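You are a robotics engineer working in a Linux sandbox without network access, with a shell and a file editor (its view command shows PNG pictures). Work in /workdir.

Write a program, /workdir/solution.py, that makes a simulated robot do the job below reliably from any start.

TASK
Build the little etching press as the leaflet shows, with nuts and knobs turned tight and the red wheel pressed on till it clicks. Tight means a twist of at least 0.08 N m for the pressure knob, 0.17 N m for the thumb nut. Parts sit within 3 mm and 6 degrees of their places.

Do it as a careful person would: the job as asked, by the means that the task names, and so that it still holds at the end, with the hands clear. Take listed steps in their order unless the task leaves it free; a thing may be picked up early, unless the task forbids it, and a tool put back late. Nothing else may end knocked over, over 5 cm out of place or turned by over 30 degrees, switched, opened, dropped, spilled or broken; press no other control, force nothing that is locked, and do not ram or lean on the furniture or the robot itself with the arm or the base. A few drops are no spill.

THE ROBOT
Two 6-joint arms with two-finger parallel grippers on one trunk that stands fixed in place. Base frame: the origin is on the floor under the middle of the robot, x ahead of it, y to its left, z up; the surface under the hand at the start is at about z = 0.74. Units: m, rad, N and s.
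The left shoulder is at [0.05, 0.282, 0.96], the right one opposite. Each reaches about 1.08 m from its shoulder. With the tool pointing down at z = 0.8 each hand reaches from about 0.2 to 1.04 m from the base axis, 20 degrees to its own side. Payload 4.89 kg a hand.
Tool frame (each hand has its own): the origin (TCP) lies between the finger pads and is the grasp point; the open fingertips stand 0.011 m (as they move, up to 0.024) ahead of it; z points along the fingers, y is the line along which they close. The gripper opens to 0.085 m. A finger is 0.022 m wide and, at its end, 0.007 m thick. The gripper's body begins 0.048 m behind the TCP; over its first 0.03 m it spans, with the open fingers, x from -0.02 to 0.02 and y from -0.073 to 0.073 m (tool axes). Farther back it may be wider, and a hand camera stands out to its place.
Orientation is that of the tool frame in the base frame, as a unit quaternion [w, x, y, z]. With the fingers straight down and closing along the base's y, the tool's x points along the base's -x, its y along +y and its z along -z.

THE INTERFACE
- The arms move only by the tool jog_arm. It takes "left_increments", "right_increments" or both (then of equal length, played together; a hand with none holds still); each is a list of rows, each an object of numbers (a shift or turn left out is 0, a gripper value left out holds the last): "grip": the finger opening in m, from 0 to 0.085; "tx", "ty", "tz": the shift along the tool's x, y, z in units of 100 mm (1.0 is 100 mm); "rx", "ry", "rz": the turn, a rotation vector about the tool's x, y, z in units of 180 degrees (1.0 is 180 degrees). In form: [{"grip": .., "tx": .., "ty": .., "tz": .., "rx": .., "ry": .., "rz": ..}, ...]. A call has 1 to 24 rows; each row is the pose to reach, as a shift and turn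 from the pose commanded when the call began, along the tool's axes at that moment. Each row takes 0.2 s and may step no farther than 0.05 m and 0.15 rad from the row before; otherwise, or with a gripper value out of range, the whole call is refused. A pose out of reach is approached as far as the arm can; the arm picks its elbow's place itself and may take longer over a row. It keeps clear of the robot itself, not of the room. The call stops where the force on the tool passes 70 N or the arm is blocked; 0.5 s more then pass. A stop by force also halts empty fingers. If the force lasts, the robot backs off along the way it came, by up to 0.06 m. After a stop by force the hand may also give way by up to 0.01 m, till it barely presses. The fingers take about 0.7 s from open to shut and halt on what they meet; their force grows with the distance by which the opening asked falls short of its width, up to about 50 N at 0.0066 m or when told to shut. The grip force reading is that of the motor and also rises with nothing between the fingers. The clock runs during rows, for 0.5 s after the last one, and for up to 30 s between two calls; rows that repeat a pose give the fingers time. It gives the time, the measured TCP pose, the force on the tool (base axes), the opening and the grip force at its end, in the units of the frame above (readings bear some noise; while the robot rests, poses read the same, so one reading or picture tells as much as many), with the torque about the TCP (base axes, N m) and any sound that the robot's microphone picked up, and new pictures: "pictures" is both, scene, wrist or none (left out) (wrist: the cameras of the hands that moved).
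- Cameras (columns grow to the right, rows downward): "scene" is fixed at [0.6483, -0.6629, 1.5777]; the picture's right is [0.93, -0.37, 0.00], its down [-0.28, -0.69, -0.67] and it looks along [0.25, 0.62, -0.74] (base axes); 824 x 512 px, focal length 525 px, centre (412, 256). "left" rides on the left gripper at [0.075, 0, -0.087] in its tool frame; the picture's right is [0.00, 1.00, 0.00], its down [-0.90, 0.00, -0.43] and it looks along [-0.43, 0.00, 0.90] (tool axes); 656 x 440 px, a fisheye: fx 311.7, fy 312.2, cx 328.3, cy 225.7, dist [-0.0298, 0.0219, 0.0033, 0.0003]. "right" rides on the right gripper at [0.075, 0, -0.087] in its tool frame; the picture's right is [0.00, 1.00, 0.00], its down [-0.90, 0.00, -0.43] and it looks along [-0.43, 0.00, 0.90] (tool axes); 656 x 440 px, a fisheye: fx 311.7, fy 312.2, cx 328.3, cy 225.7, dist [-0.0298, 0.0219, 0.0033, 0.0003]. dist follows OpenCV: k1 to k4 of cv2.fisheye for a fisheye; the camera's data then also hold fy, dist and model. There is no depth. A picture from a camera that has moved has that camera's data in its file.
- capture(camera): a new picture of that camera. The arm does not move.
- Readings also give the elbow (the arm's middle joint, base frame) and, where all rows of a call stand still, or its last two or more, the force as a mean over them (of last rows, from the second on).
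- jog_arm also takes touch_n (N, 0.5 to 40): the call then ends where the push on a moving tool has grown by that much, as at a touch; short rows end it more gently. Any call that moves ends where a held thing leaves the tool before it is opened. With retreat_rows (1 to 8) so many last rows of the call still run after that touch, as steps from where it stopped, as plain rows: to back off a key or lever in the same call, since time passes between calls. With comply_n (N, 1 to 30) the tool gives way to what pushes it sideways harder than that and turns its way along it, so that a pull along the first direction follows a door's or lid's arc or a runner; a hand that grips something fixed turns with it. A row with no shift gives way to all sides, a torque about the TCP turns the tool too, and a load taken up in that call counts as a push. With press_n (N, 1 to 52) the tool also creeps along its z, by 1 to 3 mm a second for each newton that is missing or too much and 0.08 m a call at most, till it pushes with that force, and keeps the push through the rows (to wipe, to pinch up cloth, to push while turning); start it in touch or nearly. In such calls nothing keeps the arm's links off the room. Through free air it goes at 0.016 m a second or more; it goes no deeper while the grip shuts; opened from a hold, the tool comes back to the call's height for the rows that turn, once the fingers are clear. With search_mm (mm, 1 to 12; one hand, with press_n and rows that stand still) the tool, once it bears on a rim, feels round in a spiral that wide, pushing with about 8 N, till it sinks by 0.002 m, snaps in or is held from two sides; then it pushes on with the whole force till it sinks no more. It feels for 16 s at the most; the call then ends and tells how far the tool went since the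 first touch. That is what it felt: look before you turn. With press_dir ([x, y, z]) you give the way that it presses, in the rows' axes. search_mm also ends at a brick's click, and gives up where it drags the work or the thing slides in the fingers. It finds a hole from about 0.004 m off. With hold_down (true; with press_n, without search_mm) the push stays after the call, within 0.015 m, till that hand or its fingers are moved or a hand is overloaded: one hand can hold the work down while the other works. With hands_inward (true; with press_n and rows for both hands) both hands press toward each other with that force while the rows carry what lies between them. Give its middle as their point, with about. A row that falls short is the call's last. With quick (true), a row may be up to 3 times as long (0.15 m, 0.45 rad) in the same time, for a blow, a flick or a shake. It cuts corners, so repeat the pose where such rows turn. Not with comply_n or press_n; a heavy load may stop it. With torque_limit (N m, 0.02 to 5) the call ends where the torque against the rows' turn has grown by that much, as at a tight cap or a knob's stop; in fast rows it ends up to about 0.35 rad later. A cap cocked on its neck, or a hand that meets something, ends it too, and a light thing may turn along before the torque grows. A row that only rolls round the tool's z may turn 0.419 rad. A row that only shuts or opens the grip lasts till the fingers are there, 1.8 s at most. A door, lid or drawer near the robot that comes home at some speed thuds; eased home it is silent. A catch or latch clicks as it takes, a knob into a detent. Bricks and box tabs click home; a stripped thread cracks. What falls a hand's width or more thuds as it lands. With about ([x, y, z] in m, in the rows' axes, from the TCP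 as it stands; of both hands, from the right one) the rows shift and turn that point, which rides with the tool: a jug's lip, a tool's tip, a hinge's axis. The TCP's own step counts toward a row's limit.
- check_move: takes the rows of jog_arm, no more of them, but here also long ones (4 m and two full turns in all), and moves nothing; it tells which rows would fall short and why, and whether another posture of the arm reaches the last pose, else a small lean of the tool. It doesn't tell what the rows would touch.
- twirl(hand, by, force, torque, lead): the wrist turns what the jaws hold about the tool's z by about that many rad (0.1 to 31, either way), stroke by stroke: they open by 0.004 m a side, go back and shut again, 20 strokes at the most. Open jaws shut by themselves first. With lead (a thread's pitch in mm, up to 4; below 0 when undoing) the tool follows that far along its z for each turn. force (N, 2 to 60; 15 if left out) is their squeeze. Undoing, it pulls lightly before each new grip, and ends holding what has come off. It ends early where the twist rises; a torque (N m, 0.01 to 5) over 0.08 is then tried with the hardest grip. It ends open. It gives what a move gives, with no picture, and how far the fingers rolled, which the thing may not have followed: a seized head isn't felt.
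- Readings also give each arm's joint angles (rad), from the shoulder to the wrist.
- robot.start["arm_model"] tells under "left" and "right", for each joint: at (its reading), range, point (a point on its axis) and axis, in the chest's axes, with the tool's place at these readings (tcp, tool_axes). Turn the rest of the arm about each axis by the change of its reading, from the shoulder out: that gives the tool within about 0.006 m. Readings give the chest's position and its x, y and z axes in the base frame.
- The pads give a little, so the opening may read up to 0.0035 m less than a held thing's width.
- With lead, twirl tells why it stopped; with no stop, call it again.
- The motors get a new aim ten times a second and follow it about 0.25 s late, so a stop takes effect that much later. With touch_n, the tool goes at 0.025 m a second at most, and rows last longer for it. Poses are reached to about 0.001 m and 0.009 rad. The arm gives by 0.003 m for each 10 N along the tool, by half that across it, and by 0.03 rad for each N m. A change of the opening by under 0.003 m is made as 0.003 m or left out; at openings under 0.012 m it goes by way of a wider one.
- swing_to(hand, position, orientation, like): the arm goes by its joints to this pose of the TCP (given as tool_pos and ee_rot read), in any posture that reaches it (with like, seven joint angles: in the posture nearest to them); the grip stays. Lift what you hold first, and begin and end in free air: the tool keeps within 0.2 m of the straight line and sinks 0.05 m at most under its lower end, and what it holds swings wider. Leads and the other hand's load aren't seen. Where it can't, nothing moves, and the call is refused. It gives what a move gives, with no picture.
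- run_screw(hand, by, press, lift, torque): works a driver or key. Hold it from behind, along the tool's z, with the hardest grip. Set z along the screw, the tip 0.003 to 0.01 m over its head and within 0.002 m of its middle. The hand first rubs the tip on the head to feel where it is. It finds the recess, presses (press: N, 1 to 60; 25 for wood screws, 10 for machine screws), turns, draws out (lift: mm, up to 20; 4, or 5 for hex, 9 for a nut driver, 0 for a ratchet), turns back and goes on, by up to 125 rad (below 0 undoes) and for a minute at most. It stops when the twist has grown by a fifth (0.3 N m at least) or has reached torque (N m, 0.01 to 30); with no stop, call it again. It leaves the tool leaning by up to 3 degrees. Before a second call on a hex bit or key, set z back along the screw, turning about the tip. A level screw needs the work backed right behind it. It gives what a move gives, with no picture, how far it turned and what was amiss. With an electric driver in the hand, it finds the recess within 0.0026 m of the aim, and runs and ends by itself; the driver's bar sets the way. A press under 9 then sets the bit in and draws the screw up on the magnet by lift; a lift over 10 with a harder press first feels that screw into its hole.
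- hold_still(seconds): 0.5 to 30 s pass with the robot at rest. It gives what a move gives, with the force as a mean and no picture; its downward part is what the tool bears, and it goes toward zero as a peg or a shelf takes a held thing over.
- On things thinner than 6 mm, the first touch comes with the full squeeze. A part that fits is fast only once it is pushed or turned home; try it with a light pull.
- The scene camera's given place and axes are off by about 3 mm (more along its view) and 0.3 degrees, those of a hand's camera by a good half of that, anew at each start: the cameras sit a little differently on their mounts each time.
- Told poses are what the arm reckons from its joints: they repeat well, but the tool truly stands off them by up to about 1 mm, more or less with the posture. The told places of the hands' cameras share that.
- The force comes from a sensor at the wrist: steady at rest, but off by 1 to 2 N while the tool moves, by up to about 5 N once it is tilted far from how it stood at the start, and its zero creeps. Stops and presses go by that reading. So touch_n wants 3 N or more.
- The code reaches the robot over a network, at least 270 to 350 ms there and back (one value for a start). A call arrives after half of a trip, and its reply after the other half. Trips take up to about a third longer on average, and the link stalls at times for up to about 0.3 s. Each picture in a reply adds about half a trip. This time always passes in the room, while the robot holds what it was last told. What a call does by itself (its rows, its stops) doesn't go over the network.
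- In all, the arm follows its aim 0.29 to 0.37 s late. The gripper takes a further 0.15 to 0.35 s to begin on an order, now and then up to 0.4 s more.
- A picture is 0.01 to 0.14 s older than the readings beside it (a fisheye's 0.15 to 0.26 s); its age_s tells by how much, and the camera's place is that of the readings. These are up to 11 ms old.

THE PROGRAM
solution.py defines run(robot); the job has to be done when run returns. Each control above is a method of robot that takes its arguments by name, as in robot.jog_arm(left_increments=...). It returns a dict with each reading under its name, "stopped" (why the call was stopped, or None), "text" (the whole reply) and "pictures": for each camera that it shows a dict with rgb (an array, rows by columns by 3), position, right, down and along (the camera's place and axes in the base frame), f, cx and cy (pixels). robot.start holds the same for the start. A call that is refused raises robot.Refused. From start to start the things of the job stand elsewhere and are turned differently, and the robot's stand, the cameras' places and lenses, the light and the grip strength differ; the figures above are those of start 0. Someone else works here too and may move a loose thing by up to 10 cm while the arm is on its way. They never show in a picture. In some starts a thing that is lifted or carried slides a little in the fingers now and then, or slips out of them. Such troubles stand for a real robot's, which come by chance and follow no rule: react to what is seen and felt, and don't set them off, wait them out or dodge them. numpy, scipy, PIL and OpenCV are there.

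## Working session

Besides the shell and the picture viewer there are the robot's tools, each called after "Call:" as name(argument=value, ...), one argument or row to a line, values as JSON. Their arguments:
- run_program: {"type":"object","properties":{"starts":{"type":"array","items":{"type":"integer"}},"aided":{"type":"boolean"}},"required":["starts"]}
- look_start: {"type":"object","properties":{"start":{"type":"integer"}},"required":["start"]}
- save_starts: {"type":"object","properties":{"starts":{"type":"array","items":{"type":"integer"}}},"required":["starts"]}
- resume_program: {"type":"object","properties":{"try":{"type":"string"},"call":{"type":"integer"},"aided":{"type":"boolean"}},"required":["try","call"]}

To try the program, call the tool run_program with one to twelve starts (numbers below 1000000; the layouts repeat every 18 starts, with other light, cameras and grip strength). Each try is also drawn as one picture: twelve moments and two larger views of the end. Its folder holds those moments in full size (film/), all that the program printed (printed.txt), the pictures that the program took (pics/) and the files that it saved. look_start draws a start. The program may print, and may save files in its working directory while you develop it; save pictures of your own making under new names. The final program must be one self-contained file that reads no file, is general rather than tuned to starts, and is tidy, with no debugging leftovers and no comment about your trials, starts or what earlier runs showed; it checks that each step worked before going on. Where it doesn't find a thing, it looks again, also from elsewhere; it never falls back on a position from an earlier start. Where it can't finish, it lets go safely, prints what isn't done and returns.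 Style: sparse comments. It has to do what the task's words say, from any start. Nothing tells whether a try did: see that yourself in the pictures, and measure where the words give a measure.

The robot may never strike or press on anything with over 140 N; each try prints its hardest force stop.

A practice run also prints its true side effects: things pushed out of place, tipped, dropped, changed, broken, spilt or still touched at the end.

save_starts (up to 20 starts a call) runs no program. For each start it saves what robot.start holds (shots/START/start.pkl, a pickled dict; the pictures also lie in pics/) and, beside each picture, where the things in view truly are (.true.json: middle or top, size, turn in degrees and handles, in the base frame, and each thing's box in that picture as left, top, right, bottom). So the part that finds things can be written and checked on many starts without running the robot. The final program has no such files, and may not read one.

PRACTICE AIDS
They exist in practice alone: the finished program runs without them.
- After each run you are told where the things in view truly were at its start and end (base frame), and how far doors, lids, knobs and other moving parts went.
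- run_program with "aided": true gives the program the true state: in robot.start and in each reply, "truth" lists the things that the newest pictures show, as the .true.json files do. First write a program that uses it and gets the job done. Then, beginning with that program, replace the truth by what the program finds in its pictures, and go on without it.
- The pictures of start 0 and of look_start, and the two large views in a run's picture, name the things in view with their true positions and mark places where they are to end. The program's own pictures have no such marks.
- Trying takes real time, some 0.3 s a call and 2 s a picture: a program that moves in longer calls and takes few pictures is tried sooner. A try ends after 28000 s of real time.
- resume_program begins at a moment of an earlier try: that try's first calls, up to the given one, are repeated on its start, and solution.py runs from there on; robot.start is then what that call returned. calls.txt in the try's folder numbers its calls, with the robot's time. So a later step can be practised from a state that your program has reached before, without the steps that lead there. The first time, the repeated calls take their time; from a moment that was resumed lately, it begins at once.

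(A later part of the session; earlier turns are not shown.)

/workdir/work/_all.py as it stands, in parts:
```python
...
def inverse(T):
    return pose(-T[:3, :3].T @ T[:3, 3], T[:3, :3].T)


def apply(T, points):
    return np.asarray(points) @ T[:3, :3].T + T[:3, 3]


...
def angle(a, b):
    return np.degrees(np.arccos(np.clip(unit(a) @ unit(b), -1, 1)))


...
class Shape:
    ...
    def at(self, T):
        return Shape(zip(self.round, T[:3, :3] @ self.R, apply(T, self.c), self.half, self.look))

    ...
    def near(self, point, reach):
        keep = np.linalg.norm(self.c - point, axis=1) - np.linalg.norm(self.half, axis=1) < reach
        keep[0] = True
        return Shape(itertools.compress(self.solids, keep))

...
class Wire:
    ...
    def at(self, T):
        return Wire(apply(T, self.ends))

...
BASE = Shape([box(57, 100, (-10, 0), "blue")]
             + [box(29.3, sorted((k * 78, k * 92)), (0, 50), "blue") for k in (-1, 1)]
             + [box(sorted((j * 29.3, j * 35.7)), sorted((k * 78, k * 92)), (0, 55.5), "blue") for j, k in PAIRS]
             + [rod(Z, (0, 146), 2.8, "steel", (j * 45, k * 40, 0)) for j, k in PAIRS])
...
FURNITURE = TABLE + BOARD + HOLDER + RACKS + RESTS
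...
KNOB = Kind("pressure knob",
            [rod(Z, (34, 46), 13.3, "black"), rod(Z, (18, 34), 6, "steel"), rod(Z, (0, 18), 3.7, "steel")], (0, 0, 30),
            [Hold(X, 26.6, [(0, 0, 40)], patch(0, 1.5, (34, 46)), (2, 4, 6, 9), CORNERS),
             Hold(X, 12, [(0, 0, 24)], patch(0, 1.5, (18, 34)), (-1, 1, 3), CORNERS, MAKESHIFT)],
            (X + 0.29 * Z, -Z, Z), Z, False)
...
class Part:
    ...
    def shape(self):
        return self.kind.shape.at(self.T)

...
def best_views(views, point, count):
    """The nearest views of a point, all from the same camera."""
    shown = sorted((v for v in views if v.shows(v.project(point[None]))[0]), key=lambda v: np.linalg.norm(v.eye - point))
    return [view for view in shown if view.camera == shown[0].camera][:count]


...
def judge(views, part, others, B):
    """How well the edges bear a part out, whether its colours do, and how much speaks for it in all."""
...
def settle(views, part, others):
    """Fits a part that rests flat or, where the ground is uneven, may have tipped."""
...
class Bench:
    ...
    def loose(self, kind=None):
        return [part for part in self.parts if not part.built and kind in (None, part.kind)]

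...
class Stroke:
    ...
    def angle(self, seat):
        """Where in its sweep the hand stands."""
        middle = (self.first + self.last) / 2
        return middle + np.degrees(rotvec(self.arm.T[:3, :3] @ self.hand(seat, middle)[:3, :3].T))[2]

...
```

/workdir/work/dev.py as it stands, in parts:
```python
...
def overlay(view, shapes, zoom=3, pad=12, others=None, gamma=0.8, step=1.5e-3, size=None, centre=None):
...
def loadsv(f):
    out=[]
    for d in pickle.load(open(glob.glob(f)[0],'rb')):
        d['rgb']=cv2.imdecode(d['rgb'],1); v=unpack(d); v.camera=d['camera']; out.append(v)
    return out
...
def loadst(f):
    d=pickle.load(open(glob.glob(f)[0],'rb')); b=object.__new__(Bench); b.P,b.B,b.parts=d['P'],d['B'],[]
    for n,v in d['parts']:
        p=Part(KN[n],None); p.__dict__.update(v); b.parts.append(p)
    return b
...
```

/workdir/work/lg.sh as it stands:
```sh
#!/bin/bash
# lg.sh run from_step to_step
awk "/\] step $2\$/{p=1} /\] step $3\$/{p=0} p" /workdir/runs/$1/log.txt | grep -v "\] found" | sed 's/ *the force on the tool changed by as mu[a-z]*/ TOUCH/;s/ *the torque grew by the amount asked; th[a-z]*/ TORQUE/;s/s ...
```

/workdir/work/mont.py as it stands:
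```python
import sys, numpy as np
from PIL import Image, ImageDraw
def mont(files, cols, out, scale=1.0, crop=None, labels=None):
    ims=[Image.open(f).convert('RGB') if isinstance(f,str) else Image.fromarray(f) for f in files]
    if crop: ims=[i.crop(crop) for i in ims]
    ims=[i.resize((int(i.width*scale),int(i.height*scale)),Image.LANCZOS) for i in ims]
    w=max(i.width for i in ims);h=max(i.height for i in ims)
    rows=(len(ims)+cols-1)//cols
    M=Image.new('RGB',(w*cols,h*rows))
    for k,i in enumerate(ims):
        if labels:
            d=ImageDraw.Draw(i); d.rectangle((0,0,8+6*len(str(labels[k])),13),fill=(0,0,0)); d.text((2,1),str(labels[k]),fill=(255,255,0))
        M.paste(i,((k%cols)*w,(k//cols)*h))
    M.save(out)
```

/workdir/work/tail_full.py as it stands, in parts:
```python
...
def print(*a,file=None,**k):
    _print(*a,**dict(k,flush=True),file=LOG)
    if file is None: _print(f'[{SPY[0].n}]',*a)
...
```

```bash
cd /workdir/work; ./lg.sh 036_start103 6 7 | head -30; echo; grep -E 'stock|found pressure' ../runs/036_start106/log.txt | cut -c1-140; echo; ./lg.sh 036_start107 7 11 | grep -v '\] press '| sed -E 's/np.float64\(([0-9]+)\.[0-9e-]*\)/\1/g'
```

```text
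[108 355s] step 6
[108 355s] plan top roller 1.69 right [15, 21] [ -4.81   0.   -17.94] [48, 39]
[111 371s] hover top roller 0.44 [0.48 0.32 0.  ] 0.65
[114 377s] closed 31.50 32.00 [ 0.19 -0.16  0.2 ] [0.6 1.3 0. ]
[116 383s] held 0.49 0.49 [-0.27 -0.08 -0.26] [-0.02  0.66 -0.1 ]
[116 383s] press 0.45 [ 0.53 -0.39  0.19] [-0.14 -0.   -0.1 ] [ 0.13 -0.26  0.  ]
[118 387s] lowered TOUCH [  0.49 -10.54  42.63] [0.8 1.3 0.2] [0.02 0.03 0.12]
[120 390s] held 0.48 0.48 [-0.07  0.02 -0.25] [0.01 1.25 0.03]
[120 390s] press 0.45 [0.41 0.13 0.22] [-0.11  0.04 -0.02] [ 0.35 -0.55  0.  ]
[122 393s] lowered TOUCH [ 0.24 -9.95 42.91] [ 1.1  1.6 -0.1] [0.   0.02 0.1 ]
[124 396s] held 0.51 0.51 [-0.19  0.   -0.11] [-0.02  0.74 -0.05]
[124 396s] press 0.46 [0.16 0.24 0.25] [-0.12  0.02 -0.12] [ 0.48 -0.61  0.  ]
[126 400s] lowered TOUCH [  0.29 -11.96  42.99] [1.3 0.9 1.2] [0.04 0.06 0.11]
[127 402s] lowered TOUCH [  0.49 -12.06  42.69] [1.4 0.3 1. ] [0.07 0.21 0.05]
[128 411s] searched [ -1.31 -14.66  42.49] [3.1 0.9 0. ] it sank and bears again, or is held from two sides
[129 413s] lowered TOUCH [ -1.01 -13.06  42.29] [1.3 0.9 0.2] [ 0.02 -0.03  0.06]
[130 425s] searched [ 0.59 -0.26 26.19] [ 2.1  0.6 -1. ] it sank and bears again, or is held from two sides
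[131 427s] lowered TOUCH [2.49 1.14 7.19] [ 0.2 -0.6 -2.1] [0.   0.12 0.04]
[132 429s] lowered TOUCH [2.99 1.14 5.59] [ 0.  -1.1  0.4] [-0.07 -0.02 -0.07]
[133 430s] lowered TOUCH [2.69 1.34 4.79] [ 0.4 -2.5 -0.4] [ 0.    0.12 -0.06]
[135 435s] held 0.28 0.16 [-1.13 -0.03  4.33] [-0.17  8.98 -0.42]
CRASH in run
    try: _run(SPY[0])
         ~~~~^^^^^^^^
  File "solution.py", line 1926, in run
    builder.build()
    ~~~~~~~~~~~~~^^
  File "solution.py", line 1905, in build
    self.install(step)
    ~~~~~~~~~~~~^^^^^^

[20 54s] found pressure knob 0.45 0.51 [-209.5  -255.07   -3.1 ] 60.81
[20 54s] found pressure knob 0.45 0.60 [-154.08 -289.76   18.31] 0.00
[20 54s] stock 17 18 
[40 141s] stock 17 18 ['press bed', 'grey felt', 'pressure knob']
[60 228s] stock 17 18 ['pressure knob']
[550 1639s] stock 1 2 ['pressure knob']
[570 1725s] stock 1 2 ['pressure knob']
[590 1807s] stock 1 2 ['pressure knob']
[610 1887s] found pressure knob 0.45 0.62 [-154.28 -289.82   18.37] 0.00
[610 1887s] stock 2 2 ['pressure knob']

[108 332s] step 7
[108 332s] plan bearing block 2.33 left [30, 30] [ 0.   17.85 31.91] [37, 28]
[111 346s] hover bearing block 0.56 [-0.18 -0.01  0.  ] 0.38
[114 352s] closed 21.20 21.00 [-0.35 -0.12 -0.06] [-1.4  0.5  0.1]
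bearing block: the left arm was the held thing left the tool
[116 357s] trouble
[136 414s] in seat 0.13 False [45.19 -0.7  93.22]
[136 414s] stock 10 11 ['bearing block']
[156 500s] stock 11 11 ['bearing block']
[156 500s] step 7
[156 500s] plan bearing block 2.75 left [22, 22] [ 0.   -9.48 36.46] [37, 28]
[159 541s] hover bearing block 0.03 [-1.35 -1.07  0.  ] 0.38
[159 541s] rival 0.04 0.08 0.06 1
bearing block: it is not where it was
[159 541s] trouble
[180 603s] stock 11 11 ['bearing block']
[180 603s] step 7
[180 603s] plan bearing block 2.56 left [30, 30] [ 0.   17.85 31.91] [37, 28]
[183 644s] hover bearing block 0.41 [ 0.2  -0.58  0.  ] 0.63
[183 644s] rival 0.40 0.40 0.00 0
[186 652s] closed 21.20 21.00 [0.93 0.19 0.55] [-0.1  0.4  1.7]
[189 666s] held 0.42 0.42 [-0.95  0.05  1.59] [-0.01 -1.18  0.02]
[191 670s] lowered None [-0.44 -1.43 -1.53] [-1.  -3.2  1.9] [-0.36 -0.23  0.07]
[194 674s] inspect 0.35 [ 0.    0.   -0.62] 0.00
[194 674s] step 8
[194 674s] aside bearing block 3.25 left [30, 59] [-160.    0.  -12.] 0.00
[195 684s] hover bearing block 0.52 [0.04 0.17 0.  ] 0.10
[195 684s] rival 0.51 0.57 0.06 2
bearing block: it lies otherwise than it seemed
[195 684s] trouble
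[195 684s] step 8
[195 684s] aside bearing block 3.23 right [45, 44] [-160.    0.  -12.] 0.00
[198 700s] hover bearing block 0.52 [0.51 0.11 0.  ] 0.73
[198 700s] rival 0.53 0.53 0.00 2
[201 708s] closed 21.20 21.00 [-0.22 -0.52  0.81] [ 2.1 -0.1  0.8]
[204 718s] held 0.46 0.46 [-1.6   0.27  0.4 ] [-0.02 -1.47  0.02]
[206 722s] lowered None [ 0.53 -0.15 -1.26] [ 1.3 -0.4  5.4] [0.   0.26 0.12]
[228 782s] stock 10 10 []
[228 782s] plan bearing block 1.08 right [0, 0] [ 0.   0.  38.3] [37, 28]
[229 788s] hover bearing block 0.54 [-0.65  0.49  0.  ] 0.28
[232 794s] closed 21.20 21.00 [ 0.13 -0.22  0.63] [ 0.5 -0.5  0.5]
[234 800s] held 0.58 0.58 [-0.3  -0.09  0.59] [-0.   -0.3  -0.01]
[236 805s] lowered TOUCH [ 0.26 -0.21  1.31] [ 0.3 -0.5  0.8] [ 0.08 -0.01  0.  ]
[239 808s] inspect 0.63 [0.  0.  1.5] 0.00
[239 808s] step 9
[239 808s] plan bridge bar 3.88 right [30, 30] [ 0.    7.51 31.  ] [34, 25]
[240 816s] hover bridge bar 0.75 [0.19 0.14 0.  ] 0.08
[243 822s] closed 17.90 18.00 [-0.2   0.37 -0.26] [ 1.8 -0.3  0.4]
bridge bar: the right arm was the held thing left the tool
[245 824s] trouble
[265 880s] stock 9 9 ['bridge bar']
[265 880s] step 9
[265 880s] plan bridge bar 4.11 right [22, 22] [ 0.   43.02 29.48] [34, 25]
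[266 907s] hover bridge bar 0.75 [0.13 0.41 0.  ] 0.03
[269 913s] closed 17.90 18.00 [-0.64  0.43 -0.36] [ 1.1 -0.3  0.3]
[271 920s] held 0.69 0.69 [-0.8  -0.14  1.5 ] [0.04 0.03 0.12]
[273 924s] lowered None [-0.09  0.3   0.05] [-1.5 -0.2  6.3] [-0.12 -0.07 -0.03]
[276 928s] inspect 0.60 [0.  0.  0.2] 0.00
[276 928s] step 10
[276 928s] plan bridge bar 1.17 right [0, 0] [ 0.    0.   28.91] [34, 25]
[278 936s] hover bridge bar 0.68 [-0.17  0.07  0.  ] 0.01
[281 942s] closed 17.90 18.00 [-0.34 -0.41  0.07] [ 0.2 -0.3  0.2]
[284 953s] held 0.69 0.69 [-0.41 -0.01  0.67] [-0.02  0.02 -0.09]
[286 958s] lowered TOUCH [ 0.35  0.39 10.42] [-0.2 -0.8  1.8] [0.12 0.07 0.02]
[287 959s] lowered None [-0.05  0.29  0.02] [-0.3 -0.1  7.2] [-0.18  0.04  0.04]
[290 962s] inspect 0.70 [0.   0.   0.36] 0.00
```

```bash
cd /workdir/runs; for d in 036_*; do echo $d $(grep -c '\] stock' $d/log.txt) $(grep '\] let go' $d/log.txt | awk '{printf "%s ",$5}') '|' $(grep -E 'pushed|touched' $d/log.txt | grep -E 'snap|click' | cut -c1-90); done; grep -h '\] stock' 036_*/log.txt | cut -c1-100 | sort -k4 | head -50
```

```text
036_start100 2 0.31 0.24 0.29 0.27 0.28 0.53 0.46 | [540 1685s] pushed 28 [2.3 0.7 0.7] [-26.2 -3.5 5.1] snap
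036_start101 2 0.30 0.28 0.30 0.34 0.52 0.59 |
036_start102 1 0.33 0.27 0.31 0.31 0.02 0.58 0.38 | [556 1704s] pushed 34 [2.3 0.7 0.6] [-33.5 -5.3 2.4] snap
036_start103 1 |
036_start104 1 0.31 0.32 0.28 0.31 0.57 0.54 | [485 1542s] pushed 22 [1.6 0.6 0.6] [-21.7 -1.5 1.4] snap
036_start105 2 0.38 0.33 0.27 0.33 0.44 0.32 | [544 1741s] pushed 34 [2.2 0. 0.3] [-32.6 -3.7 3.4] snap
036_start106 7 0.30 0.27 0.38 0.34 0.36 0.41 | [669 2088s] pushed 34 [2.4 1.1 0.2] [-31.9 -4.6 2.2] snap
036_start107 6 0.37 0.29 0.29 0.27 0.42 0.35 | [669 2097s] pushed 28 [2.1 0.4 0.5] [-26.3 -3.6 1.6] snap
036_start108 4 0.30 0.33 0.32 0.26 0.56 0.52 | [561 1841s] pushed 28 [2.1 0.4 0.8] [-28.3 -4.6 1.5] snap
036_start109 1 0.27 0.30 0.27 0.37 0.34 0.35 | [534 1588s] pushed 28 [2.2 0.8 0.7] [-26.6 -3.4 1.9] snap
[550 1639s] stock 1 2 ['pressure knob']
[570 1725s] stock 1 2 ['pressure knob']
[590 1807s] stock 1 2 ['pressure knob']
[151 474s] stock 10 10 []
[228 782s] stock 10 10 []
[136 414s] stock 10 11 ['bearing block']
[130 414s] stock 11 11 ['bearing block', 'pressure knob']
[156 500s] stock 11 11 ['bearing block']
[180 603s] stock 11 11 ['bearing block']
[59 196s] stock 17 17 ['side frame']
[20 54s] stock 17 18 
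[20 57s] stock 17 18 
[40 141s] stock 17 18 ['press bed', 'grey felt', 'pressure knob']
[40 146s] stock 17 18 ['pressure knob']
[60 228s] stock 17 18 ['pressure knob']
[60 235s] stock 17 18 ['pressure knob']
[20 53s] stock 18 18 
[20 53s] stock 18 18 
[20 54s] stock 18 18 
[20 54s] stock 18 18 
[20 55s] stock 18 18 
[20 55s] stock 18 18 
[20 55s] stock 18 18 
[20 55s] stock 18 18 
[610 1887s] stock 2 2 ['pressure knob']
[282 949s] stock 6 6 ['thumb nut', 'pressure knob']
[265 880s] stock 9 9 ['bridge bar']
```

```bash
cd /workdir/work; export OMP_NUM_THREADS=1; ./lg.sh 036_start101 17 18; cat > t_kn.py <<'EOF'
from dev import *
import _all
run=sys.argv[1]; b=loadst(f'/workdir/runs/{run}/{sys.argv[2]}')
p=min(b.loose(KNOB),key=lambda q:np.linalg.norm(apply(inverse(b.B),q.middle)*1e3-[-154,-290,18])); T0=p.T; ims=[]
for f in sorted(glob.glob(f'/workdir/runs/{run}/survey_*')):
    views=best_views(loadsv(f),p.middle,6); others=(FURNITURE.at(b.B)+BASE.at(b.B)).near(p.middle,0.2)
    p.T=T0; a=judge(views,p,others,b.B); settle(views,p,others); print(f[-8:],np.round(a,2),np.round(judge(views,p,others,b.B),2),(p.T-T0)[:3,3]*1e3,angle(p.T[:3,2],Z).round(1))
    ims.append(overlay(views[0],[p.shape],pad=25,size=(200,200),others=others))
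W=np.zeros((200,200*len(ims),3),np.uint8)
for k,im in enumerate(ims): W[:im.shape[0],k*200:k*200+im.shape[1]]=im[:200,:200]
Image.fromarray(W).save('/tmp/m.png')
EOF
python3 t_kn.py 036_start106 'st_610*'; grep -E 'found' ../runs/036_start106/log.txt | awk '$1=="[20"||$1=="[40"||$1=="[60"' | cut -c1-90 | grep -vE 'nut|bar|block|frame'; grep -E 'found pressure|stock' ../runs/036_start108/log.txt | cut -c1-100
```

```text
[515 1621s] step 17
[515 1621s] plan red wheel 2.89 right [30, 30] [-9.9   0.    5.15] [70, 61]
[517 1633s] hover red wheel 0.72 [ 1.64 -0.57  0.  ] 0.39
[520 1639s] closed 53.60 54.00 [-1.84  0.36  0.07] [-0.8  2.8  0.4]
[522 1650s] held 0.69 0.69 [ 0.27  0.01 -0.87] [-0.01 -1.04 -0.01]
[522 1650s] press 0.58 [-0.32  0.54 -1.38] [ 0.06  0.03 -0.02] [ 1.55 -0.36  0.  ]
[524 1654s] lowered TOUCH [0.98 0.06 1.12] [-1.   0.2  0.1] [-0.07 -0.01  0.04]
[527 1657s] press 0.45 [ 0.89  0.16 -0.48] [-0.   -0.01  0.03] [ 1.42 -0.14  0.  ]
[527 1657s] inspect 0.65 [-0.86  0.    0.  ] 0.00
[529 1663s] touched [-0.98 -0.22 -1.04] [-0.9  0.5 -0.2] None
[530 1664s] pushed 16 [0.9 0.5 0.1] [-16.2  -1.    1.2] None
[531 1666s] pushed 22 [1.2 0.7 0.2] [-22.1  -1.4   1.5] None
[532 1668s] pushed 28 [1.3 1.  0.2] [-26.5  -1.4   1.1] None
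[533 1670s] pushed 34 [1.6 0.9 0.5] [-32.7  -1.9   1.8] None
[535 1680s] touched [ 0.49  0.92 -0.17] [-1.2  0.8  2.8] None
[537 1684s] pushed 40 [3.2 1.1 0.6] [-38.7  -4.8   4.1] None
[538 1686s] pushed 46 [3.5 1.1 0.7] [-47.7  -6.1   4.9] None
[539 1688s] pushed 52 [4.1 1.1 1.1] [-49.9  -7.1   5.3] None
The press is built.
cpu 231 time 1707.0
_020.pkl [ 0.6   1.   55.27] [ 0.61  1.   57.24] [0.16 0.07 0.24] 0.0
_040.pkl [ 0.62  0.   39.66] [ 0.64  0.   40.97] [-0.15  0.04  0.21] 0.0
_060.pkl [ 0.62  0.   45.87] [ 0.66  0.   50.61] [ 0.05 -0.46  0.15] 0.0
_550.pkl [ 0.65  0.   45.01] [ 0.66  0.   46.51] [-0.16  0.15  0.22] 0.0
_570.pkl [ 0.61  0.   46.81] [ 0.62  0.   47.96] [0.12 0.05 0.17] 0.0
_590.pkl [ 0.64  0.   44.27] [ 0.64  0.   44.67] [ 0.01 -0.03  0.12] 0.0
_610.pkl [ 0.61  1.   58.64] [ 0.62  1.   60.6 ] [-0.02  0.02  0.29] 0.0
[20 54s] found cream felt 0.45 0.72 [-150.93  269.28   -2.21] 0.00
[20 54s] found pressure knob 0.45 0.51 [-209.5  -255.07   -3.1 ] 60.81
[20 54s] found red wheel 0.45 0.58 [  81.48 -330.49   14.64] 0.00
[20 54s] found pressure knob 0.45 0.60 [-154.08 -289.76   18.31] 0.00
[20 54s] found drive roller 0.35 0.36 [  70.22 -171.57    3.92] 0.00
[20 54s] found top roller 0.30 0.32 [  69.8  -241.5     3.95] 0.00
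[20 54s] found grey felt 0.27 0.30 [-65.93 320.38  -1.97] 0.00
[40 141s] found press bed 0.45 0.60 [ 23.71 269.35  -1.4 ] 0.00
[40 141s] found grey felt 0.35 0.45 [-65.23 269.02  -3.4 ] 0.87
[20 57s] found pressure knob 0.45 0.46 [-205.18 -370.19   -5.28] 97.42
[20 57s] stock 17 18 
[40 146s] stock 17 18 ['pressure knob']
[60 235s] stock 17 18 ['pressure knob']
[282 949s] found pressure knob 0.45 0.58 [-154.58 -289.65   18.4 ] 0.00
[282 949s] stock 6 6 ['thumb nut', 'pressure knob']
```

```bash
cd /workdir; ls; wc -l src/*.py
```

```text
pics
runs
shots
solution.py
src
start0
work
  213 src/a_geom.py
  146 src/b_view.py
  155 src/c_parts.py
  139 src/d_arm.py
  212 src/e_plan.py
  321 src/f_find.py
  146 src/g_bench.py
  165 src/h_hand.py
  125 src/i_screw.py
  306 src/j_build.py
 1928 total
```

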